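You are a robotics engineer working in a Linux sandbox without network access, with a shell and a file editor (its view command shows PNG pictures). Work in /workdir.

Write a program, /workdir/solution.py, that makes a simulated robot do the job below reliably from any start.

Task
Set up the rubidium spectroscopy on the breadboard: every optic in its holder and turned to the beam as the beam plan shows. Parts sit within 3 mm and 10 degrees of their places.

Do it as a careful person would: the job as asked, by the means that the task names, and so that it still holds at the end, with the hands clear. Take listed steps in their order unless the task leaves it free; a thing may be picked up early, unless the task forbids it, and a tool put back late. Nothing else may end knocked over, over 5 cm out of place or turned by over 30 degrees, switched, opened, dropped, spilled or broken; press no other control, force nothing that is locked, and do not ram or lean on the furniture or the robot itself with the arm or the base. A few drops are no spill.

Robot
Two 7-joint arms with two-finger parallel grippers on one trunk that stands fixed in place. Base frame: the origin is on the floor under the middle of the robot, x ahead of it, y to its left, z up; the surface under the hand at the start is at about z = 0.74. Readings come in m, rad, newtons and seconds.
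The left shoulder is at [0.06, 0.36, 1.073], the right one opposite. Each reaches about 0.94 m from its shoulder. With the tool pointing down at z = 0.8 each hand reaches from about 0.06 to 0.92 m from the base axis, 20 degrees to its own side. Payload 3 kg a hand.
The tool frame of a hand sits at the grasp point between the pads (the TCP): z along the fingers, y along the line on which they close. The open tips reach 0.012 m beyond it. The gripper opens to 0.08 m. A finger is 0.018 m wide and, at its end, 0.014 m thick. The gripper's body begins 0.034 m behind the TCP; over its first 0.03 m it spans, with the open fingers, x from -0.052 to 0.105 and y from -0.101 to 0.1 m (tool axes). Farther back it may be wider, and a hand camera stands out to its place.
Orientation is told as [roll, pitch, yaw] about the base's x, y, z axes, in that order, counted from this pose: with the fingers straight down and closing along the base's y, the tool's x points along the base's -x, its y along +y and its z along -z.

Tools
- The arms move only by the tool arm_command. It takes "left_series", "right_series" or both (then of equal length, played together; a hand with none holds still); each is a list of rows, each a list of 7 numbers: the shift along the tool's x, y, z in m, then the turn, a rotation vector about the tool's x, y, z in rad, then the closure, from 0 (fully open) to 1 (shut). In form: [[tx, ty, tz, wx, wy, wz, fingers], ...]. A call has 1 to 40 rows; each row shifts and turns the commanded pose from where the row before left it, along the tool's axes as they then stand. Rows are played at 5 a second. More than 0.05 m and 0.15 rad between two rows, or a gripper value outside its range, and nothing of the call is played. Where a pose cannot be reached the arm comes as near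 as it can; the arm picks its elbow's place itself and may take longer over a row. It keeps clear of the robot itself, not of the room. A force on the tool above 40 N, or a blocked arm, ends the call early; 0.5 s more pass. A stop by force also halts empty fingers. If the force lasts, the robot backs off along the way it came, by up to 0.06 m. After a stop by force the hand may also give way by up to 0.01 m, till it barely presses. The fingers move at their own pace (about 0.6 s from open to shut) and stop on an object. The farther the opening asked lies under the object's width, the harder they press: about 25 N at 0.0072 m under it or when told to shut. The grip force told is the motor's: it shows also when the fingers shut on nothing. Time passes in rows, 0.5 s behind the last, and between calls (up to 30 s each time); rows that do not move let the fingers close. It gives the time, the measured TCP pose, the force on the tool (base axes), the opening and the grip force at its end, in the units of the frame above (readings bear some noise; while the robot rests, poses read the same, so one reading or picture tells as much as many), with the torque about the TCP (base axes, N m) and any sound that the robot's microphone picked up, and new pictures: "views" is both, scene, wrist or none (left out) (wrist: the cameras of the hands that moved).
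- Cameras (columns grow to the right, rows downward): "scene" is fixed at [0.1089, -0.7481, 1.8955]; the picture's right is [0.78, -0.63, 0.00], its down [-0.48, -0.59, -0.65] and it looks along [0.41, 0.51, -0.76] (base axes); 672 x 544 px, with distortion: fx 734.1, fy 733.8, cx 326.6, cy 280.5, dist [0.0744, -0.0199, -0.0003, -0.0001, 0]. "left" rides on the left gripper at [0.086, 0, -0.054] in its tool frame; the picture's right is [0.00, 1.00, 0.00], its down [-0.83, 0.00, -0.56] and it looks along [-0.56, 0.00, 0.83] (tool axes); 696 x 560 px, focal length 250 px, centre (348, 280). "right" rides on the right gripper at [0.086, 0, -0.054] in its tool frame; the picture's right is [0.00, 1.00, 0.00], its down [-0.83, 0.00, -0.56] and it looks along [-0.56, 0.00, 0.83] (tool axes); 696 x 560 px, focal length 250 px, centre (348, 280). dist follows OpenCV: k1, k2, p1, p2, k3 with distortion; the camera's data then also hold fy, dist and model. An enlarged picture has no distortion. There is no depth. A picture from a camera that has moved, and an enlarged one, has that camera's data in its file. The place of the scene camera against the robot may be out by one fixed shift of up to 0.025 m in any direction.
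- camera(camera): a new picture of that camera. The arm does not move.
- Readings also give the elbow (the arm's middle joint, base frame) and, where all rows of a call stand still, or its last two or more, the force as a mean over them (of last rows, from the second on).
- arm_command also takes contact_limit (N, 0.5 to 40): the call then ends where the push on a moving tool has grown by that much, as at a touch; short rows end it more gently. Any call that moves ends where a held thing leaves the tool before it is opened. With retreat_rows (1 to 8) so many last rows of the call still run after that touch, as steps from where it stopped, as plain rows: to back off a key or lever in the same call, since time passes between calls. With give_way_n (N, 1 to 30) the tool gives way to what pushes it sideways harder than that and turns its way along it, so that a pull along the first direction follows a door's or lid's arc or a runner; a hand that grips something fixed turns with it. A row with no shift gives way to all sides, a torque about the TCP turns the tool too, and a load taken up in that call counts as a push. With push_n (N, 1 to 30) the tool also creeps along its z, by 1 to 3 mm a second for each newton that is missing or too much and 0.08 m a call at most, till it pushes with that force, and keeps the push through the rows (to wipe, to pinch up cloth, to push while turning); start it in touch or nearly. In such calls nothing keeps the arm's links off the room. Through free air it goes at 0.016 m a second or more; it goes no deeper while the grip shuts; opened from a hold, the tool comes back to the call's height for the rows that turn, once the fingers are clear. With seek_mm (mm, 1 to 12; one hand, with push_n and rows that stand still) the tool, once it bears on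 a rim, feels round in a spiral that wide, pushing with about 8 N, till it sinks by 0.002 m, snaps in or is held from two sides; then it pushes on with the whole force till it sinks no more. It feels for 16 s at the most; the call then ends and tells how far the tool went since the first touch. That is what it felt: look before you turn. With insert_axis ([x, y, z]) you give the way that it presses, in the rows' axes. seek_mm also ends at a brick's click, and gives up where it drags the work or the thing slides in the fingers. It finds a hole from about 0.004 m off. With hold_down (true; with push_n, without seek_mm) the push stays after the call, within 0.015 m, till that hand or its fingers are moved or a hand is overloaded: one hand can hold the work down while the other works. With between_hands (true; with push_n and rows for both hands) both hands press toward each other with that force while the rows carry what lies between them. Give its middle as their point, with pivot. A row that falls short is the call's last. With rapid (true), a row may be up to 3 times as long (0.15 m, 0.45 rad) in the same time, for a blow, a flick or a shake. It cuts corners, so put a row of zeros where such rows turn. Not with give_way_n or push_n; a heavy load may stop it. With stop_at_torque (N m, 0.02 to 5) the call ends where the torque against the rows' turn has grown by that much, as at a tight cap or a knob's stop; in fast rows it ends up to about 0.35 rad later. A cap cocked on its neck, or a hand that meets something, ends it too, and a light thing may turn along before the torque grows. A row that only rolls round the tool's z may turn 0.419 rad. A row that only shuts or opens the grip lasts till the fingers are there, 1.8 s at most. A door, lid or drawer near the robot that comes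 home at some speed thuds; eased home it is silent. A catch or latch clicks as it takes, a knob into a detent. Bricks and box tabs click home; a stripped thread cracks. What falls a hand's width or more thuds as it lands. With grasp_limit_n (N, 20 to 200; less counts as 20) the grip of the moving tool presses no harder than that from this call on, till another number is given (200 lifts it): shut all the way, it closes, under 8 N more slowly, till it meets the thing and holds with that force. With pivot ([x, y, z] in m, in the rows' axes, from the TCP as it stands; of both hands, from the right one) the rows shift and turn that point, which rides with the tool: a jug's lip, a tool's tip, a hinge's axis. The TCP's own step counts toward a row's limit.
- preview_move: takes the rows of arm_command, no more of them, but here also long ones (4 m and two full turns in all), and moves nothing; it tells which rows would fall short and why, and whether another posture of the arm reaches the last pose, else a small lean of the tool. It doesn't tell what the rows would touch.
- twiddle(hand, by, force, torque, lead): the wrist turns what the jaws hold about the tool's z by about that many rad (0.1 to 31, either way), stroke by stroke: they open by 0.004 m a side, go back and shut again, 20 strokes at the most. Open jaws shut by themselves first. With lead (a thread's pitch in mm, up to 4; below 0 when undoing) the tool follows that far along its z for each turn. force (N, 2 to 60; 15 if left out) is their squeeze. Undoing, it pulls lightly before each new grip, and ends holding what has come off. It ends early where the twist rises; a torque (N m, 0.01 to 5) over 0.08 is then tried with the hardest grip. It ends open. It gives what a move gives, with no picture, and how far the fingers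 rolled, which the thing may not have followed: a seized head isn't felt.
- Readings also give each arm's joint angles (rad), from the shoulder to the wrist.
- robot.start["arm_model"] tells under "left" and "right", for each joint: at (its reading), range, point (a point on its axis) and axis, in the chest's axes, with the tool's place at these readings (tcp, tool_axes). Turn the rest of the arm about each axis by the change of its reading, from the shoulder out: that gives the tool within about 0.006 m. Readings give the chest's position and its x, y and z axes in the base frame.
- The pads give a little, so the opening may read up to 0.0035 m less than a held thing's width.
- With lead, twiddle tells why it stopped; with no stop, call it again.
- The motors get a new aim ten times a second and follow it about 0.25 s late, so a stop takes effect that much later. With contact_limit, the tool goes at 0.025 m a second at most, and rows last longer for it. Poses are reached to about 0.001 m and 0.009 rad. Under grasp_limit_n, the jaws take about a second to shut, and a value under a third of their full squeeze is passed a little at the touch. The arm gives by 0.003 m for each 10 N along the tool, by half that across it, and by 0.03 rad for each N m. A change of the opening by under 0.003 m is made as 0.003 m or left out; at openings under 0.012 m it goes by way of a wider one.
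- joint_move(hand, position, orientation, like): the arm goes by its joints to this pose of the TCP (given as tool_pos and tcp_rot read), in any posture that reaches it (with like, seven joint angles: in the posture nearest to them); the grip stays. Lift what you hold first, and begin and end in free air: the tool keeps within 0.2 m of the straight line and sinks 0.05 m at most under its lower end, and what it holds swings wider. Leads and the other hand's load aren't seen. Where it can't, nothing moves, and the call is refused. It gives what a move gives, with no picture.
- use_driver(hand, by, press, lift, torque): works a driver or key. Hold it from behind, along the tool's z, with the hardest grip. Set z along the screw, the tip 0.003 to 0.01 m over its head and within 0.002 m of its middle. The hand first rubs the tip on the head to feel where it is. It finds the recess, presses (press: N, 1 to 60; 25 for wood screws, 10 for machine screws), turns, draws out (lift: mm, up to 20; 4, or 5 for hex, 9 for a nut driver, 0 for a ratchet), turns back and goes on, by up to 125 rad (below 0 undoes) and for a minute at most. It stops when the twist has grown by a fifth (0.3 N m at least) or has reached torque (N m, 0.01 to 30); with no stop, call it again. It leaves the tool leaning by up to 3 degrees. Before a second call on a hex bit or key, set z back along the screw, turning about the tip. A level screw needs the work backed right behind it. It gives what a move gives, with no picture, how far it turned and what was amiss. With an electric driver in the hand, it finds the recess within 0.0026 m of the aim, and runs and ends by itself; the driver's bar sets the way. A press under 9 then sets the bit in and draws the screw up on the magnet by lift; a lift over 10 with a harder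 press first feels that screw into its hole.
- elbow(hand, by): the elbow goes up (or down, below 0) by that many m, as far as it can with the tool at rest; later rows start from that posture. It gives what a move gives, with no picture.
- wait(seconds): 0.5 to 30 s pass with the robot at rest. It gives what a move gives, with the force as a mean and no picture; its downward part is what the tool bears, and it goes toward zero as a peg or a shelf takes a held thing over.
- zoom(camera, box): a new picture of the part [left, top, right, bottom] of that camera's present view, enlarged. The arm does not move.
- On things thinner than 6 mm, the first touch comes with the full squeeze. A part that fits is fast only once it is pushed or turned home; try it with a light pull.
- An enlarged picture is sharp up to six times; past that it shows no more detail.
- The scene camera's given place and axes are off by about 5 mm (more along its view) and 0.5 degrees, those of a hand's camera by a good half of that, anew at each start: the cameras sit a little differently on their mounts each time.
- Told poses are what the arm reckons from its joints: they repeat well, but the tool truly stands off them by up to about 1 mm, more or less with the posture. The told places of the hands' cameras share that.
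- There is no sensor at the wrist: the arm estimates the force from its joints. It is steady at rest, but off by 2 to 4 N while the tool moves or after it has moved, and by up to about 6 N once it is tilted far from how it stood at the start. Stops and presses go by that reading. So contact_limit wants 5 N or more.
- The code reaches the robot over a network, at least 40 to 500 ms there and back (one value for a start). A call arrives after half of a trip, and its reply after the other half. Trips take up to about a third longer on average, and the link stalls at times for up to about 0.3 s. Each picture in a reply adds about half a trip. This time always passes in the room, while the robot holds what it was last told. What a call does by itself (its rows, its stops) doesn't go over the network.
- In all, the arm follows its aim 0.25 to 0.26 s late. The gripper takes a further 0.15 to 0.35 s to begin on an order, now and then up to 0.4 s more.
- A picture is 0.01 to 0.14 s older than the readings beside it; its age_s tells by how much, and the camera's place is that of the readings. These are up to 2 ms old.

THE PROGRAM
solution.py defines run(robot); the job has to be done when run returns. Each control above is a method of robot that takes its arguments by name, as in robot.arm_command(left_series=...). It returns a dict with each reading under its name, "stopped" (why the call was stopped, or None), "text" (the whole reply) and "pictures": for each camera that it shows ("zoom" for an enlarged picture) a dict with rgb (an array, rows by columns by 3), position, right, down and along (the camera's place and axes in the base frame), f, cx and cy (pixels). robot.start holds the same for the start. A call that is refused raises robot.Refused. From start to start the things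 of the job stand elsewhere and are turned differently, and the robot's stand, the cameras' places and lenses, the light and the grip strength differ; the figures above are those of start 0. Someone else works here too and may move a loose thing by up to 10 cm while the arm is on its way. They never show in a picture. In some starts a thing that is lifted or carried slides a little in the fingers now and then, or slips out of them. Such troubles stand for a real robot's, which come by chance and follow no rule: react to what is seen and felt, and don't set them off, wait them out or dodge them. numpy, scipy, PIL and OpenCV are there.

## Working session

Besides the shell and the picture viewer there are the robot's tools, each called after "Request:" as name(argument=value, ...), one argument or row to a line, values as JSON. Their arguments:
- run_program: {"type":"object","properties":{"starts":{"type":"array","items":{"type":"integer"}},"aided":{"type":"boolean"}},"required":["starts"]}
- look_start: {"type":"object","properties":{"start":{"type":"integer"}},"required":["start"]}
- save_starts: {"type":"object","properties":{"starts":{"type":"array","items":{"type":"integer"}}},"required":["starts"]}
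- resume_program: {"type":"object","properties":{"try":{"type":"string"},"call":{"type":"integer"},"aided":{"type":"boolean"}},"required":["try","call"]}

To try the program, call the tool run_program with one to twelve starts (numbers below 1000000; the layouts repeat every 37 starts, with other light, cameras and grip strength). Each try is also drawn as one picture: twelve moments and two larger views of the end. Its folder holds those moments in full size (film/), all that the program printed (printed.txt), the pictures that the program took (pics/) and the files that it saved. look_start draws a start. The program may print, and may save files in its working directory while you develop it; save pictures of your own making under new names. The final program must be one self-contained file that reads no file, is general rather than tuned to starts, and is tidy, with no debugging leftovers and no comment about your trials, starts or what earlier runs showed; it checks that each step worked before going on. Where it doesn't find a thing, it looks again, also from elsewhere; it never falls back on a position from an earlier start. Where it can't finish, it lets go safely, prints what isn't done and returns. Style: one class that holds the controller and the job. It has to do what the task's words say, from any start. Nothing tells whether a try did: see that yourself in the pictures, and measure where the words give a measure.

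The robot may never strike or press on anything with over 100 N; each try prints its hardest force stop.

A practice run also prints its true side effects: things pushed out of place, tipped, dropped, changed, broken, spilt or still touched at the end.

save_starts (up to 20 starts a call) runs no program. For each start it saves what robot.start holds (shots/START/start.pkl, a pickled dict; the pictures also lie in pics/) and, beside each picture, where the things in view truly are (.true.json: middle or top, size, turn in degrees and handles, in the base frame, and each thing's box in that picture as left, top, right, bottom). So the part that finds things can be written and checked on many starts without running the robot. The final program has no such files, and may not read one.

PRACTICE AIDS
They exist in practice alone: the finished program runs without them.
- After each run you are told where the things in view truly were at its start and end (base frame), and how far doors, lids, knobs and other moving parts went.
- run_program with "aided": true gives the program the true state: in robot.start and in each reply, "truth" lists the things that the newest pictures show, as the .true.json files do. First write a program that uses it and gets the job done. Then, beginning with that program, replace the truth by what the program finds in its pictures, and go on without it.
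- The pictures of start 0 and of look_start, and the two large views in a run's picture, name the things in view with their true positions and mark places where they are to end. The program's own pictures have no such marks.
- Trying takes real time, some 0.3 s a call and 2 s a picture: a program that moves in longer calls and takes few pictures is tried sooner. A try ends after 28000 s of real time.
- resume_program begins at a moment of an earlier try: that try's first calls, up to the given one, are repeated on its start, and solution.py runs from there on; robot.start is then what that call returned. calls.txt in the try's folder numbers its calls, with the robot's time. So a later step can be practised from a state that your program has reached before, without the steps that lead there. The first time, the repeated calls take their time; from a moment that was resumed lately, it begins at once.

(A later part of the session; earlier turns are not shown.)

```bash
cd /workdir; grep -v "  meas\|  seat\|  load s0.[4-9]\|  home\|  grip True" runs/018_start8/log.txt | cut -c1-190
```

```text
[30 56s 161r] STOCK board (685.3 -38.8 753.0) missing [] ['coll50', 'phot46', 'yell54', 'lens41', 'cube41', 'filt45', 'blue41', 'cell35', 'mirr55', 'mirr53', 'mirr43', 'mirr42', 'dump45', 'i
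[30 56s 166r] MOVE cube>socket left c1.9 w34 g49 lean0/0 from(710.5 93.1 753.6) t5
[53 135s 247r]   put ERR(0.0 0.5 0.4) y-1 t0/0
[53 135s 251r] MOVE blue waveplate>socket left c1.9 w38 g52 lean31/60 from(624.5 405.9 746.6) t4
[77 190s 315r]   put ERR(-0.2 0.2 -0.2) y0 t0/0
[77 190s 319r] MOVE filter>socket right c0.8 w36 g51 lean30/30 from(830.1 -17.2 740.3) t4
[89 227s 358r] STOPPED arm_command stopped in row 33 (right hand): the held thing left the tool; the commanded pose is now the measured one
[89 227s 358r] TEXT heard: thud, thud
[89 227s 358r]   NO ROOM right (49.6 110.4 -1.1) [0.077, 0.323, -0.063, 2.136, 0.918, 0.466, 0.012]
[90 228s 360r] TEXT heard: thud
[90 228s 360r]   LET GO filter gap0.0 (679.9 -340.7 921.4)
[91 230s 361r]   LOOK AGAIN ['(679.9 -340.6 753.0)'] False
[99 240s 376r]   DOUBT mirror 2 -0.43 ERR(14.3 -146.0 0.4) y-80 t0/0
[130 306s 466r] STOCK board (685.3 -38.8 753.0) missing ['mirror'] ['coll50', 'phot46', 'yell54', 'lens41', 'cube41', 'blue41', 'cell35', 'mirr55', 'mirr53', 'mirr42', 'dump45', 'iris40', 'f
[160 377s 547r] STOCK board (685.3 -38.8 753.0) missing ['mirror'] ['coll50', 'phot46', 'yell54', 'lens41', 'cube41', 'blue41', 'cell35', 'mirr55', 'mirr53', 'mirr42', 'dump45', 'iris40', 'f
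[160 377s 547r]    now filter (485.3 -287.1 746.1) up0.02 s0.46 new ERR(0.6 0.8 0.7) y0 t89/91
[160 377s 547r]    MISSING ['mirror']
[160 377s 552r] MOVE cell>floor right c0.9 w25 g40 lean16/30 from(838.0 -73.1 760.3) t5
[176 441s 602r]   touch (0.1 0.4 0.7) F [-0.1, -0.7, 1.0] stopped in row 4 (right hand): the force
[180 448s 607r]   put ERR(0.3 -0.8 -0.6) y0 t0/18
[180 448s 609r] MOVE filter>socket right c2.3 w36 g62 lean29/60 from(485.3 -287.1 746.1) t2
[199 498s 659r] STOPPED arm_command stopped in row 2 (right hand): it sank and bears again, or is held from two sides; the commanded pose is now the measured one
[199 498s 659r]   SEEK (-1.3 -3.9 -20.1) ): it sank and bears again, or is held fro
[205 506s 668r]   put ERR(0.8 1.7 -0.0) y-0 t0/0
[205 506s 671r] MOVE collimator>HOME right c0.5 w30 g45 lean15/15 from(635.3 -136.7 753.9) t2
[227 552s 729r]   put ERR(0.3 1.2 0.0) y-1 t0/0
[227 552s 729r] MOVE iris>HOME left c0.1 w38 g52 lean15/15 from(592.3 274.1 751.4) t0
[250 601s 794r]   put ERR(0.3 1.2 0.0) y0 t0/0
[250 601s 794r] MOVE mirror>HOME left c0.6 w38 g53 lean15/15 from(827.4 127.7 740.7) t0
[272 646s 861r]   put ERR(0.3 0.2 0.0) y-1 t0/0
[272 646s 862r] MOVE dump>HOME left c0.4 w23 g38 lean0/0 from(633.6 -27.6 753.3) t0
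[294 689s 915r]   put ERR(0.4 1.2 0.1) y0 t0/0
[294 689s 915r] MOVE cube>HOME left c1.7 w34 g42 lean0/0 from(574.2 360.2 751.8) t1
[316 733s 968r]   put ERR(0.3 1.2 0.4) y0 t0/0
[316 733s 968r] MOVE cell>HOME right c0.0 w25 g40 lean0/0 from(565.3 -568.8 752.4) t0
[339 780s 1024r]   put ERR(-0.7 1.2 0.0) y0 t0/15
[339 780s 1024r] MOVE mirror>HOME left c0.1 w38 g53 lean0/0 from(608.8 64.3 753.2) t0
[362 828s 1082r]   put ERR(1.2 0.2 0.0) y0 t0/0
[362 828s 1082r] MOVE blue waveplate>HOME left c0.0 w38 g52 lean1/0 from(649.9 353.4 751.3) t0
[372 847s 1102r] STOPPED arm_command stopped in row 5 (left hand): the force on the tool passed its limit at 40 N (the readings are from after the stop); the commanded pose is now the measur
[372 847s 1102r]   NO ROOM left (-34.8 268.2 -88.3) [-0.705, 0.627, 0.716, 2.049, -0.654, 0.674, 1.916]
[373 847s 1104r]   load s0.38 d (-2.2 0.0 -0.8) (-0.0 -1.7 -0.0) gap16.9 ERR(3.2 2.8 28.6) y1 t2/4
[374 851s 1107r]   NO ROOM left (80.8 67.5 -7.1) [-0.812, 0.473, 0.857, 2.056, -0.492, 0.808, 1.813]
[374 851s 1107r]   LET GO blue waveplate gap0.0 (649.8 355.4 916.9)
[375 853s 1108r]   LOOK AGAIN ['(649.8 355.4 753.0)'] False
[413 925s 1202r] STOCK board (685.3 -38.8 753.0) missing ['mirror'] ['coll50', 'phot46', 'yell54', 'lens41', 'cube41', 'cell35', 'mirr55', 'mirr53', 'mirr42', 'dump45', 'iris40', 'filt46', '
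[443 1000s 1294r] STOCK board (685.3 -38.8 753.0) missing ['mirror'] ['coll50', 'phot46', 'yell54', 'lens41', 'cube41', 'cell35', 'mirr55', 'mirr53', 'mirr42', 'dump45', 'iris40', 'filt46', 
[443 1000s 1294r]    now blue waveplate (653.1 351.9 751.4) up1.00 s0.42 new ERR(2.0 0.1 0.1) y0 t5/0
[443 1000s 1294r]    MISSING ['mirror']
[443 1000s 1298r] MOVE blue waveplate>HOME left c0.1 w38 g52 lean10/15 from(653.1 351.9 751.4) t3
[463 1082s 1399r]   SEEK (2.6 -3.0 -19.4) 
[469 1091s 1413r]   put ERR(1.3 -0.9 -0.2) y0 t0/0
[469 1091s 1414r] MOVE blue waveplate>HOME left c0.1 w38 g52 lean15/15 from(567.3 288.1 751.0) t1
[491 1133s 1466r]   put ERR(0.3 1.2 -0.2) y0 t0/0
[491 1133s 1466r] MOVE yellow waveplate>HOME right c0.0 w38 g52 lean1/0 from(746.2 -146.9 752.8) t0
[514 1180s 1520r]   put ERR(0.3 1.2 -0.2) y1 t0/0
[514 1180s 1522r] MOVE filter>HOME right c0.1 w36 g51 lean0/0 from(701.7 -421.2 751.4) t1
[536 1221s 1578r]   put ERR(0.3 1.2 0.0) y0 t0/0
[536 1221s 1579r] MOVE mirror>HOME left c0.1 w38 g53 lean0/0 from(507.5 -64.3 740.6) t1
[559 1269s 1642r]   put ERR(1.2 0.2 0.0) y0 t0/0
[559 1269s 1643r] MOVE lens>HOME right c0.2 w38 g52 lean15/15 from(842.1 -259.5 740.5) t0
[582 1319s 1724r]   put ERR(0.3 1.2 -0.1) y0 t0/0
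[582 1319s 1724r] MOVE photodiode>HOME left c0.8 w32 g40 lean0/0 from(643.2 200.5 740.7) t0
[605 1367s 1827r]   put ERR(0.3 0.5 -0.3) y0 t0/0
[654 1466s 2015r] STOCK board (685.3 -38.8 753.0) missing ['mirror'] ['coll50', 'phot46', 'yell54', 'lens41', 'cube41', 'cell35', 'mirr55', 'mirr53', 'mirr42', 'dump45', 'iris40', 'filt46', 
[684 1537s 2117r] STOCK board (685.3 -38.8 753.0) missing ['mirror'] ['coll50', 'phot46', 'yell54', 'lens41', 'cube41', 'cell35', 'mirr55', 'mirr53', 'mirr42', 'dump45', 'iris40', 'filt46', 
[684 1537s 2117r]    MISSING ['mirror']
[684 1537s 2117r]   check collimator (0.2 0.0 0.6) y1.7 True ERR(0.2 1.2 0.6) y1 t0/0
[684 1537s 2117r]   check iris (-0.7 -0.7 1.2) y-0.1 True ERR(-0.2 0.4 1.2) y-0 t0/0
[684 1537s 2117r]   check mirror (0.5 -0.5 -0.2) y0.8 True ERR(0.5 -0.4 -0.1) y-0 t0/0
[684 1537s 2117r]   check dump (-0.4 -0.7 1.0) y-0.2 True ERR(0.1 0.7 1.1) y-0 t0/0
[684 1537s 2117r]   check mirror (0.1 -0.6 0.8) y-0.0 True ERR(1.4 -0.4 0.8) y-0 t0/0
[684 1537s 2117r]   check blue waveplate (-0.1 -0.5 1.2) y0.3 True ERR(0.1 0.7 1.0) y0 t0/0
[684 1537s 2117r]   check cube (0.3 -0.6 1.4) y-0.0 True ERR(0.5 0.8 1.8) y-0 t0/0
[684 1537s 2117r]   check cell (0.8 0.0 0.7) y0.1 True ERR(0.1 1.2 0.7) y0 t0/15
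[684 1537s 2117r]   check yellow waveplate (0.1 -0.6 0.7) y-1.0 True ERR(0.4 0.8 0.5) y0 t0/0
[684 1537s 2117r]   check filter (-0.2 0.1 0.8) y0.5 True ERR(0.1 1.4 0.8) y1 t0/0
[684 1537s 2117r]   check mirror (-77.8 249.5 0.7) y-135.0 False ERR(1.3 -0.2 0.7) y-0 t0/0
[684 1537s 2117r]   check mirror (0.2 -0.5 0.7) y-0.0 True ERR(1.3 -0.2 0.7) y-0 t0/0
[684 1537s 2117r]   check lens (-0.0 -0.4 1.2) y0.3 True ERR(0.3 0.8 1.0) y0 t0/0
[684 1537s 2117r]   check photodiode (0.0 0.2 1.1) y-0.6 True ERR(0.4 0.6 0.9) y-1 t0/0
```

```bash
cd /workdir && grep -v "  meas\|  seat\|  load s0.[4-9]\|  home\|  grip True" runs/018_start13/log.txt | cut -c1-190
```

```text
[30 42s 136r] STOCK board (635.3 110.2 753.0) missing [] ['coll55', 'phot43', 'yell53', 'lens41', 'cube44', 'filt44', 'blue45', 'cell43', 'mirr53', 'mirr47', 'mirr46', 'mirr40', 'dump39', 'i
[30 42s 151r] MOVE mirror>socket left c0.1 w38 g53 lean0/0 from(758.4 109.1 752.9) t15
[53 114s 230r]   put ERR(2.0 -0.2 -0.0) y0 t0/0
[53 114s 230r] MOVE collimator>HOME left c1.0 w30 g38 lean0/0 from(689.6 73.8 753.4) t1
[75 145s 274r]   put ERR(0.3 0.3 0.0) y0 t0/0
[75 145s 274r] MOVE iris>HOME left c0.0 w38 g52 lean0/0 from(505.5 74.0 740.6) t0
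[97 179s 322r]   put ERR(0.2 0.3 0.0) y0 t0/0
[97 179s 322r] MOVE mirror>HOME left c0.1 w38 g53 lean0/0 from(777.1 495.6 751.1) t0
[107 193s 338r] STOPPED arm_command stopped in row 9 (left hand): the held thing left the tool; the commanded pose is now the measured one
[107 193s 338r]   NO ROOM left (46.1 200.5 -19.1) [-0.476, 0.787, 0.387, 1.386, -0.318, 1.028, -1.822]
[108 194s 338r]   LET GO mirror gap0.0 (778.7 498.0 904.9)
[109 195s 339r]   LOOK AGAIN ['(778.6 498.2 753.0)'] False
[117 204s 356r]    now mirror (757.3 531.3 759.1) up-0.00 s0.48 new ERR(-0.3 -1.1 0.1) y-25 t90/90
[117 204s 358r] MOVE mirror>socket left c3.4 w18 g34 lean30/60 from(757.3 531.3 759.1) t2
[142 255s 425r]   put ERR(1.5 0.5 -0.0) y-0 t0/0
[142 255s 426r] MOVE mirror>HOME left c0.1 w38 g53 lean0/0 from(626.4 328.6 753.2) t1
[164 293s 478r]   put ERR(-0.9 -0.7 0.0) y0 t0/0
[164 293s 478r] MOVE dump>HOME left c0.1 w23 g38 lean0/0 from(547.3 -172.0 750.7) t0
[181 325s 515r] STOPPED arm_command stopped in row 2 (left hand): it sank and bears again, or is held from two sides; the commanded pose is now the measured one
[181 325s 515r]   SEEK (-0.8 -0.8 -23.3) : it sank and bears again, or is held from
[187 332s 522r]   put ERR(0.3 0.2 0.1) y-1 t0/0
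[187 332s 522r] MOVE cube>HOME left c1.8 w20 g35 lean0/0 from(668.8 205.2 754.5) t0
[209 366s 564r]   put ERR(0.2 0.2 0.4) y0 t0/0
[209 366s 564r] MOVE cell>HOME right c1.2 w25 g40 lean15/15 from(805.4 -67.3 752.1) t0
[217 382s 579r]   WEAK cell 2 sc0.02 sup0.38 ERR(-11.7 36.4 -0.7) y78 t0/80
[217 382s 579r]   DOUBT cell 1 -0.19 ERR(-11.7 36.4 -0.7) y78 t0/80
[217 382s 579r]   LOOK AGAIN ['(805.3 -67.6 752.3)'] False
[226 394s 591r]   GONE cell 4 sc-0.30 sup0.12 ERR(-11.7 36.4 -0.7) y78 t0/80
[226 394s 592r]    now cell (818.2 -104.2 752.5) up1.00 s0.51 new ERR(1.2 -0.2 -0.5) y-0 t0/80
[226 394s 592r] MOVE cell>HOME right c0.6 w25 g40 lean15/15 from(818.2 -104.2 752.5) t0
[255 444s 647r]   put ERR(0.3 0.2 0.0) y0 t0/75
[255 444s 648r] MOVE mirror>HOME left c0.1 w38 g53 lean0/0 from(520.2 480.5 751.0) t1
[278 484s 692r]   put ERR(1.1 -0.8 0.0) y0 t0/0
[278 484s 692r] MOVE blue waveplate>HOME left c0.0 w38 g52 lean0/0 from(623.9 538.1 740.1) t0
[289 499s 709r] STOPPED arm_command stopped in row 4 (left hand): the held thing left the tool; the commanded pose is now the measured one
[289 499s 709r] TEXT heard: thud
[289 499s 709r]   NO ROOM left (-5.8 157.1 0.1) [-1.077, 0.511, 1.068, 2.107, -0.607, 0.862, -1.155]
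[290 500s 710r]   LET GO blue waveplate gap0.0 (629.4 392.4 925.3)
[291 500s 711r]   LOOK AGAIN ['(629.3 392.6 753.0)'] False
[299 508s 726r]    now blue waveplate (590.8 511.0 755.6) up0.02 s0.57 new ERR(0.5 0.1 -0.7) y0 t89/91
[299 508s 728r] MOVE blue waveplate>socket left c3.2 w38 g52 lean29/64 from(590.8 511.0 755.6) t2
[304 522s 768r] MOVE blue waveplate>floor left c3.0 w38 g52 lean15/15 from(587.8 512.3 756.0) t24
[323 582s 830r]   put ERR(-0.3 0.4 0.3) y1 t90/91
[323 582s 832r] MOVE blue waveplate>socket left c1.8 w38 g52 lean30/60 from(831.4 667.1 746.3) t1
[347 626s 887r]   put ERR(-0.6 -0.5 -0.2) y-1 t0/0
[347 626s 888r] MOVE blue waveplate>HOME left c0.0 w38 g52 lean0/0 from(517.4 408.5 751.0) t1
[369 663s 935r]   put ERR(0.1 0.2 -0.2) y0 t0/0
[369 663s 935r] MOVE yellow waveplate>HOME left c0.2 w38 g52 lean0/0 from(604.8 62.3 753.3) t0
[391 695s 978r]   put ERR(0.4 0.2 -0.2) y0 t0/0
[391 695s 978r] MOVE filter>HOME left c1.1 w36 g44 lean0/0 from(582.1 148.2 753.7) t0
[413 732s 1025r]   put ERR(0.4 0.2 0.0) y1 t0/0
[413 732s 1025r] MOVE mirror>HOME left c0.1 w38 g53 lean0/0 from(431.5 -209.2 739.4) t0
[435 768s 1073r]   put ERR(0.5 1.1 0.0) y1 t0/0
[435 768s 1073r] MOVE mirror>HOME left c0.1 w38 g53 lean0/0 from(486.1 -161.2 751.0) t1
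[457 803s 1122r]   put ERR(1.2 -0.9 0.0) y0 t0/0
[457 803s 1122r] MOVE lens>HOME right c0.0 w38 g52 lean0/0 from(523.8 -296.4 740.0) t0
[475 835s 1159r] STOPPED arm_command stopped in row 2 (right hand): it sank and bears again, or is held from two sides; the commanded pose is now the measured one
[475 835s 1159r]   SEEK (-0.7 -0.3 -22.3) ): it sank and bears again, or is held fro
[481 842s 1168r]   put ERR(0.3 0.1 -0.1) y0 t0/0
[481 842s 1169r] MOVE photodiode>HOME left c0.3 w32 g47 lean15/15 from(499.3 367.9 740.5) t1
[492 862s 1189r] STOPPED arm_command stopped in row 8 (left hand): the held thing left the tool; the commanded pose is now the measured one
[492 862s 1189r]   NO ROOM left (-60.1 368.2 -31.6) [-0.344, 0.082, 0.365, 2.452, -0.26, 0.838, -0.482]
[493 863s 1190r] TEXT heard: thud
[493 863s 1190r]   LET GO photodiode gap0.0 (497.4 370.3 894.6)
[494 864s 1191r]   LOOK AGAIN ['(497.3 370.3 753.0)'] False
[532 920s 1277r] STOCK board (635.3 110.2 753.0) missing ['photodiode'] ['coll55', 'yell53', 'lens41', 'cube44', 'filt44', 'mirr53', 'mirr46', 'mirr40', 'dump39', 'iris35', 'mirr48', 'cell51
[562 979s 1355r] STOCK board (635.3 110.2 753.0) missing ['photodiode'] ['coll55', 'yell53', 'lens41', 'cube44', 'filt44', 'mirr53', 'mirr46', 'mirr40', 'dump39', 'iris35', 'mirr48', 'cell51
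[562 979s 1355r]    MISSING ['photodiode']
[612 1071s 1480r] STOCK board (635.3 110.2 753.0) missing ['photodiode'] ['coll55', 'yell53', 'lens41', 'cube44', 'filt44', 'mirr53', 'mirr46', 'mirr40', 'dump39', 'iris35', 'mirr48', 'cell5
[642 1126s 1557r] STOCK board (635.3 110.2 753.0) missing ['photodiode'] ['coll55', 'yell53', 'lens41', 'cube44', 'filt44', 'mirr53', 'mirr46', 'mirr40', 'dump39', 'iris35', 'mirr48', 'cell5
[642 1126s 1557r]    MISSING ['photodiode']
[642 1126s 1557r]   check collimator (0.5 0.5 -0.4) y0.4 True ERR(0.7 0.7 -0.4) y0 t0/0
[642 1126s 1557r]   check iris (0.1 0.2 0.3) y-0.1 True ERR(0.0 0.4 0.3) y0 t0/0
[642 1126s 1557r]   check mirror (0.8 0.9 -1.1) y0.2 True ERR(-0.5 0.0 -1.1) y0 t1/0
[642 1126s 1557r]   check dump (0.4 0.6 -0.2) y1.0 True ERR(0.6 0.8 -0.1) y0 t0/0
[642 1126s 1557r]   check mirror (0.4 0.6 -0.4) y0.1 True ERR(1.3 -0.2 -0.4) y0 t0/0
[642 1126s 1557r]   check blue waveplate (-0.5 0.3 0.5) y-0.4 True ERR(-0.1 0.5 0.3) y-0 t0/0
[642 1126s 1557r]   check cube (0.3 -0.1 1.0) y0.4 True ERR(0.3 0.2 1.4) y0 t0/0
[642 1126s 1557r]   check cell (-0.2 0.5 -0.1) y0.3 True ERR(0.1 0.7 -0.1) y0 t0/75
[642 1126s 1557r]   check yellow waveplate (0.0 0.6 -0.3) y-0.8 True ERR(0.3 0.5 -0.5) y-1 t0/0
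[642 1126s 1557r]   check filter (0.5 0.4 -0.1) y-0.4 True ERR(0.7 0.8 -0.1) y1 t1/0
[642 1126s 1557r]   check mirror (0.3 1.0 -0.5) y-1.0 True ERR(0.6 1.7 -0.5) y0 t1/0
[642 1126s 1557r]   check mirror (0.3 0.4 -0.3) y0.4 True ERR(1.4 -0.5 -0.3) y0 t0/0
[642 1126s 1557r]   check lens (0.6 0.9 -0.6) y-1.2 True ERR(1.0 0.8 -0.7) y-1 t0/0
```

```bash
cd /workdir && wc -l src/*.py && ls dev runs
```

```text
   169 src/a_geometry.py
    81 src/b_models.py
   499 src/c_vision.py
   249 src/d_grasp.py
   384 src/e_job.py
   234 src/f_steps.py
   315 src/g_steps.py
  1931 total
dev:
base.py
build.sh
cal.py
call.py
e1.py
ed.py
fit.py
geo.py
gt.py
gt2.py
hook.py
lg.sh
m1.py
m2.py
m3.py
m4.py
m5.py
m6.py
m7.py
m8.py
m9.py
mk.sh
models.py
off.py
par.sh
pic.py
replay.py
res.sh
res_hook.py
sheet.py
show.py
st.py
t1.py
t10.py
t11.py
t11b.py
t12.py
t13.py
t14.py
t15.py
t16.py
t17.py
t18.py
t19.py
t2.py
t20.py
t21.py
t22.py
t23.py
t24.py
t25.py
t26.py
t27.py
t28.py
t29.py
t3.py
t30.py
t4.py
t5.py
t6.py
t7.py
t8.py
t9.py
tl.py
two.sh
x.py
x1.py
x2.py

runs:
002_start1
003_start0
004_start0
005_start0
006_start0
007_start0
007_start1
007_start10
007_start11
007_start2
007_start3
007_start4
007_start5
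007_start6
007_start7
007_start8
007_start9
008_start1
009_start1
010_start1
011_start1
012_start1
013_start1
013_start2
013_start4
013_start6
014_start0
014_start3
014_start7
014_start8
015_start8
016_start10
016_start11
016_start12
016_start13
016_start14
016_start15
016_start5
016_start9
017_start12
018_start13
018_start14
018_start15
018_start8
```

```bash
cd /workdir && cat src/a_geometry.py src/b_models.py
```

```text
"""Sets up the rubidium spectroscopy on the breadboard.

The hand cameras find the board, the stands, the cards and the fourteen optics by matching solid models to the
pictures. Each optic is then measured from close by, taken with a grasp that clears its neighbours, measured again in
the fingers, lowered into its holder and checked. Lengths are in metres unless a table says millimetres.
"""
from functools import lru_cache
from itertools import product
from types import SimpleNamespace as Record

import cv2
import numpy as np
from scipy.ndimage import maximum_filter
from scipy.optimize import least_squares, linear_sum_assignment
from scipy.spatial import ConvexHull
from scipy.spatial.transform import Rotation

MM = 0.001
X, Y, Z = np.eye(3)


# ---------------------------------------------------------------- poses and solids

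def length(vectors):
    return np.linalg.norm(vectors, axis=-1)


def unit(vectors):
    return vectors / np.maximum(length(vectors), 1e-12)[..., None]


def turn(vectors):
    """Rotation matrices from rotation vectors."""
    vectors = np.asarray(vectors, float)
    return Rotation.from_rotvec(vectors.reshape(-1, 3)).as_matrix().reshape(*vectors.shape, 3)


def turn_of(matrices):
    return Rotation.from_matrix(matrices.reshape(-1, 3, 3)).as_rotvec().reshape(matrices.shape[:-1])


def about(axis, degrees):
    return turn(np.radians(degrees)[..., None] * axis)


def swing(start, end):
    """The least rotation that takes one direction to another."""
    axis = np.cross(start, end)
    if length(axis) < 1e-6:
        axis = np.cross(start, [0.36, 0.48, 0.8])
    return turn(unit(axis) * np.arctan2(length(np.cross(start, end)), start @ end))


def frame(position=(0, 0, 0), axes=np.eye(3)):
    position = np.asarray(position, float)
    pose = np.zeros(np.broadcast_shapes(position.shape[:-1], axes.shape[:-2]) + (4, 4))
    pose[..., :3, :3], pose[..., :3, 3], pose[..., 3, 3] = axes, position, 1
    return pose


def place(pose):
    return pose[..., :3, 3]


def axes_of(pose):
    return pose[..., :3, :3]


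def inverse(pose):
    back = np.swapaxes(axes_of(pose), -1, -2)
    return frame(-(back @ place(pose)[..., None])[..., 0], back)


def carry(pose, points):
    """Points moved by a pose, or by each of several poses."""
    shift = place(pose) if pose.ndim == 2 or np.ndim(points) == 1 else place(pose)[..., None, :]
    return points @ np.swapaxes(axes_of(pose), -1, -2) + shift


def nudged(pose, change, pivot):
    """A pose shifted by change[:3] and turned by change[3:] about a pivot."""
    return frame(pivot + change[..., :3], turn(change[..., 3:])) @ frame(-pivot) @ pose


def nearest(things, other, count):
    return sorted(things, key=lambda thing: length(place(thing.pose) - place(other.pose)))[:count]


def evenly(weights, count):
    """Indices spread over a list in proportion to its weights."""
    total = np.cumsum(weights + 1e-15)
    return np.searchsorted(total, (np.arange(count) + 0.5) / count * total[-1])


def solid(corners, tone):
    """A convex solid, from its corners in millimetres, with samples of its edges and of its skin."""
    hull = ConvexHull(np.asarray(corners, float) * MM)
    corners, normals = hull.points, hull.equations[:, :3]
    edges = []
    for face, triangle in enumerate(hull.simplices):
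        for side, other in enumerate(hull.neighbors[face]):
            if other > face and normals[face] @ normals[other] < 0.9999:
                a, b = corners[np.delete(triangle, side)]
                count = int(np.clip(np.ceil(length(b - a) / 0.003), 1, 40))
                rest = [*unit(b - a), *normals[face], *normals[other], length(b - a) / count]
                edges += [[*(a + (b - a) * (step + 0.5) / count), *rest] for step in range(count)]
    triangles = corners[hull.simplices]
    count = int(np.clip(hull.area / 0.003 ** 2, 12, 1000))
    faces = evenly(length(np.cross(triangles[:, 1] - triangles[:, 0], triangles[:, 2] - triangles[:, 0])), count)
    blend = np.random.default_rng(0).dirichlet(np.ones(3), count)
    skin = np.c_[np.einsum('ni,nij->nj', blend, triangles[faces]), normals[faces], np.full(count, hull.area / count)]
    planes = hull.equations[np.unique(hull.equations.round(5) + 0.0, axis=0, return_index=True)[1]]
    return Record(corners=corners, planes=planes, edges=np.array(edges), skin=skin, volume=hull.volume, tone=tone)


def box(centre, size, tone, chamfer=0.0):
    signs = np.array(list(product((-1, 1), repeat=3)))
    halves = np.array(size) / 2 - chamfer * (1 - np.eye(3)[:3 if chamfer else 1])
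    return solid(np.concatenate([signs * half for half in halves]) + centre, tone)


def rod(centre, axis, diameter, span, tone, sides=24):
    angles = (np.arange(sides) + 0.5) * 2 * np.pi / sides
    rim = (np.outer(np.cos(angles), np.roll(axis, 1)) + np.outer(np.sin(angles), np.roll(axis, 2))) * diameter / 2
    return solid(np.concatenate([rim + axis * span / 2, rim - axis * span / 2]) + centre, tone)


def shape(*solids):
    """Several solids as one rigid body; centre is that of its mass, head that of its first solid."""
    most = max(len(s.planes) for s in solids)
    corners = np.concatenate([s.corners for s in solids])
    centre = np.average([s.corners.mean(0) for s in solids], 0, [s.volume for s in solids])
    return Record(solids=solids, corners=corners, centre=centre, head=solids[0].corners.mean(0),
                  radius=length(corners - centre).max(),
                  planes=np.array([np.resize(s.planes, (most, 4)) for s in solids]),
                  tones=np.array([s.tone for s in solids]),
                  edges=np.concatenate([s.edges for s in solids]),
                  edge_owner=np.concatenate([np.full(len(s.edges), k) for k, s in enumerate(solids)]),
                  skin=np.concatenate([s.skin for s in solids]),
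                  skin_owner=np.concatenate([np.full(len(s.skin), k) for k, s in enumerate(solids)]))


def hidden(body, points, owners, eye):
    """Which points of a body are hidden from the eye by its other solids."""
    start = body.planes[..., :3] @ points.T + body.planes[..., 3:]
    end = (body.planes[..., :3] @ eye + body.planes[..., 3])[..., None]
    with np.errstate(divide='ignore', invalid='ignore'):
        at = start / (start - end)
    enter = np.where(start > 0, np.where(end > 0, 1, at), 0).max(1)
    leave = np.where((start <= 0) & (end > 0), at, 1).min(1)
    blocked = (leave - enter > 2e-3) & (body.tones != 'glass')[:, None]
    blocked[owners, np.arange(len(points))] = False
    return blocked.any(0)


def outline(body, eye, most=300):
    """The visible edges of a body: points, the directions across them, and which of them are silhouettes."""
    edges = body.edges
    ray = eye - edges[:, :3]
    first, second = (ray * edges[:, 6:9]).sum(1) > 0, (ray * edges[:, 9:12]).sum(1) > 0
    rim = first != second
    crease = first & second & ((edges[:, 6:9] * edges[:, 9:12]).sum(1) < 0.8)
    keep = np.flatnonzero(rim | crease)
    if len(keep) > 1:
        keep = keep[np.unique(evenly(edges[keep, 12] * length(np.cross(edges[keep, 3:6], unit(ray[keep]))), most))]
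    keep = keep[~hidden(body, edges[keep, :3], body.edge_owner[keep], eye)]
    across = unit(np.cross(edges[keep, 3:6], ray[keep]))
    across *= np.sign((across * (edges[keep, 6:9] + edges[keep, 9:12])).sum(1))[:, None]
    return edges[keep, :3], across, rim[keep]


# ---------------------------------------------------------------- the things on the bench (millimetres)

POST = rod((0, 0, 19), Z, 12.6, 38, 'steel')


def ring(tone, diameter, *more):
    return shape(rod((0, 0, 57), Y, diameter, 12, tone, 32), rod((0, 0, 57), Y, 24, 12.6, 'steel'), POST, *more)


def cradle(x, y, axis_height, floor):
    """The two forks and end stops that carry the cell."""
    solids = []
    for side in (-1, 1):
        for shift, size, top in (((0, 27), (34, 8), -12.5), ((-15, 27), (4, 8), -0.5), ((15, 27), (4, 8), -0.5),
                                 ((0, 37.5), (16, 3), -6.5)):
            height = axis_height + top - floor
            solids.append(box((x + shift[0], y + side * shift[1], floor + height / 2), (*size, height), 'silver'))
    return solids


# An optic's frame: origin under its post, z up, its front towards -y. The cell lies along x.
SHAPES = {
    'collimator': shape(box((0, 0, 55), (30, 14, 34), 'red', 1.8), rod((0, -17.4, 57), Y, 16, 20.8, 'brass'),
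                        rod((0, 12.4, 57), Y, 7.5, 10.8, 'steel', 8), POST),
    'iris': ring('silver', 38, rod((0, 0, 57), Y, 9, 13, 'black', 12), rod((0, 0, 80), Z, 3.5, 8, 'steel', 8)),
    'mirror': shape(box((0, 3.9, 57), (38, 10, 38), 'black', 1.8), box((0, -5.7, 57), (36, 6.6, 36), 'black', 1.3),
                    rod((0, -9.4, 57), Y, 29, 1, 'steel'),
                    *[rod((-s, 20.4, 57 + s), Y, 12.5, 7.4, 'steel', 10) for s in (-12, 12)],
                    *[rod((-s, 13, 57 + s), Y, 5, 8, 'brass', 8) for s in (-12, 12)], POST),
    'dump': shape(rod((0, 4, 57.3), Y, 22, 24, 'grey'), rod((0, -10, 57.3), Y, 21.6, 3.6, 'steel'),
                  *[rod((0, y, 57.3), Y, 27, 2, 'grey') for y in (1, 6, 11)],
                  box((0, 0, 43), (12, 12, 10), 'grey'), POST),
    'blue waveplate': ring('blue', 37.4),
    'yellow waveplate': ring('yellow', 37.4),
    'lens': ring('green', 37.6),
    'cube': shape(box((0, 0, 42), (34, 34, 8), 'teal', 1.8), box((0, 0, 56.3), (20, 20, 20.6), 'glass'),
                  solid([[s + t, s - t, z] for s in (-9.6, 9.6) for t in (-1, 1) for z in (66.2, 66.8)], 'black'),
                  POST),
    'cell': shape(*[rod((x, 0, 0), X, 25, 14.4, 'copper') for x in (-27.2, 27.2)],
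                  rod((0, 0, 0), X, 24.6, 40, 'glass')),
    'filter': shape(box((0, 0, 56), (36, 10, 36), 'purple', 1.8), box((0, 0, 56), (24, 10.6, 24), 'black'), POST),
    'photodiode': shape(box((0, 4, 58.3), (32, 24, 40.6), 'orange', 2.8), rod((0, -12.2, 57), Y, 22, 8.6, 'steel'),
                        rod((0, 6, 84), Z, 9.4, 11, 'steel', 12), POST),
}
ROUND_HEADS = ('iris', 'blue waveplate', 'yellow waveplate', 'lens', 'dump')
TWO_WAYS = ('iris', 'blue waveplate', 'yellow waveplate', 'lens', 'cube', 'cell', 'filter')

# The beam plan in the leaflet's order: optic, place on the board (x away from the robot, y left), turn in degrees.
PLAN = (('collimator', 95, 0, 180), ('iris', 95, 115, 0), ('mirror', 95, 185, -45), ('dump', 55, 65, -90),
        ('mirror', 0, 185, 45), ('blue waveplate', 0, 125, 0), ('cube', 0, 65, 90), ('cell', 0, -8, 90),
        ('yellow waveplate', 0, -80, 0), ('filter', 0, -130, 0), ('mirror', 0, -185, 180),
        ('mirror', -78, 65, 45), ('lens', -78, -20, 0), ('photodiode', -78, -105, 180))
BEAM_LINES = (((95, 0), (95, 185)), ((95, 185), (0, 185)), ((0, 185), (0, -185)),
              ((55, 65), (-78, 65)), ((-78, 65), (-78, -105)))
HOLES = np.array([[(i - 4.5) * 25, (j - 8.5) * 25, 0] for i in range(10) for j in range(18)
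                  if not (i in (0, 9) and j in (0, 17))]) * MM

TABLE_TOP, BOARD_TOP = 0.740, 0.753
TABLE = shape(box((145, 0, -23), (700, 1220, 20), 'table'))
BOARD = shape(box((0, 0, -6.5), (260, 450, 13), 'board'), *cradle(0, -8, 63, 0),
              *[rod((x, y, z / 2), Z, diameter, z, 'black', 16) for kind, x, y, _ in PLAN if kind != 'cell'
                for diameter, z in ((25, 30), (31, 5))])
SOCKETS = {1: [*product((-114, -38, 38), (-36, 36)), (114, 36)], -1: [*product((-114, -38, 38), (-36, 36))]}
STANDS = {side: shape(box((0, 0, 5.5), (290, 132, 11), 'white'), *(cradle(110, 0, 31, 11) if side < 0 else ()),
                      *[rod((x, y, 21), Z, 22, 20, 'silver', 16) for x, y in SOCKETS[side]]) for side in SOCKETS}
SEATS = {'holder': shape(rod((0, 0, 9), Z, 25, 30, 'black'), rod((0, 0, -3.5), Z, 31, 5, 'black')),
         'socket': shape(rod((0, 0, 10), Z, 22, 20, 'silver')),
         'cradle': shape(*[solid(one.corners[:, [1, 0, 2]] / MM, one.tone) for one in cradle(0, 0, 0, -63)])}
CARD = shape(solid([(x, y, z) for x, z in ((0, 0), (140, 265), (188, 0)) for y in (-210, 210)], 'card'))
# Flattens a card onto the lower part of its front face.
CARD_FACE = np.array([[0, 0, 0.21, 0], [0, 1, 0, 0], [0, 0, 0.4, 0], [0, 0, 0, 1]])

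# Colours against the board's grey: log brightness, log red over green, log blue over green.
TONES = {'red': (-0.8, 0.87, 0.0), 'orange': (-0.6, 0.53, -0.55), 'copper': (-0.5, 0.38, -0.3),
         'brass': (-0.6, 0.18, -0.45), 'yellow': (-0.4, 0.14, -0.9), 'green': (-0.7, -0.64, -0.4),
         'teal': (-0.3, -0.62, 0.05), 'blue': (-0.5, -0.38, 0.66), 'purple': (-0.6, 0.34, 0.66),
         'black': (-1.35, -0.02, 0.08), 'grey': (-0.7, -0.02, 0.06), 'steel': (-0.7, -0.05, 0.12),
         'silver': (0.0, -0.03, 0.06), 'table': (-0.03, -0.21, 0.19), 'board': (0.1, 0.0, 0.0),
         'white': (0.35, -0.01, -0.02), 'card': (0.3, 0.03, -0.02)}
```

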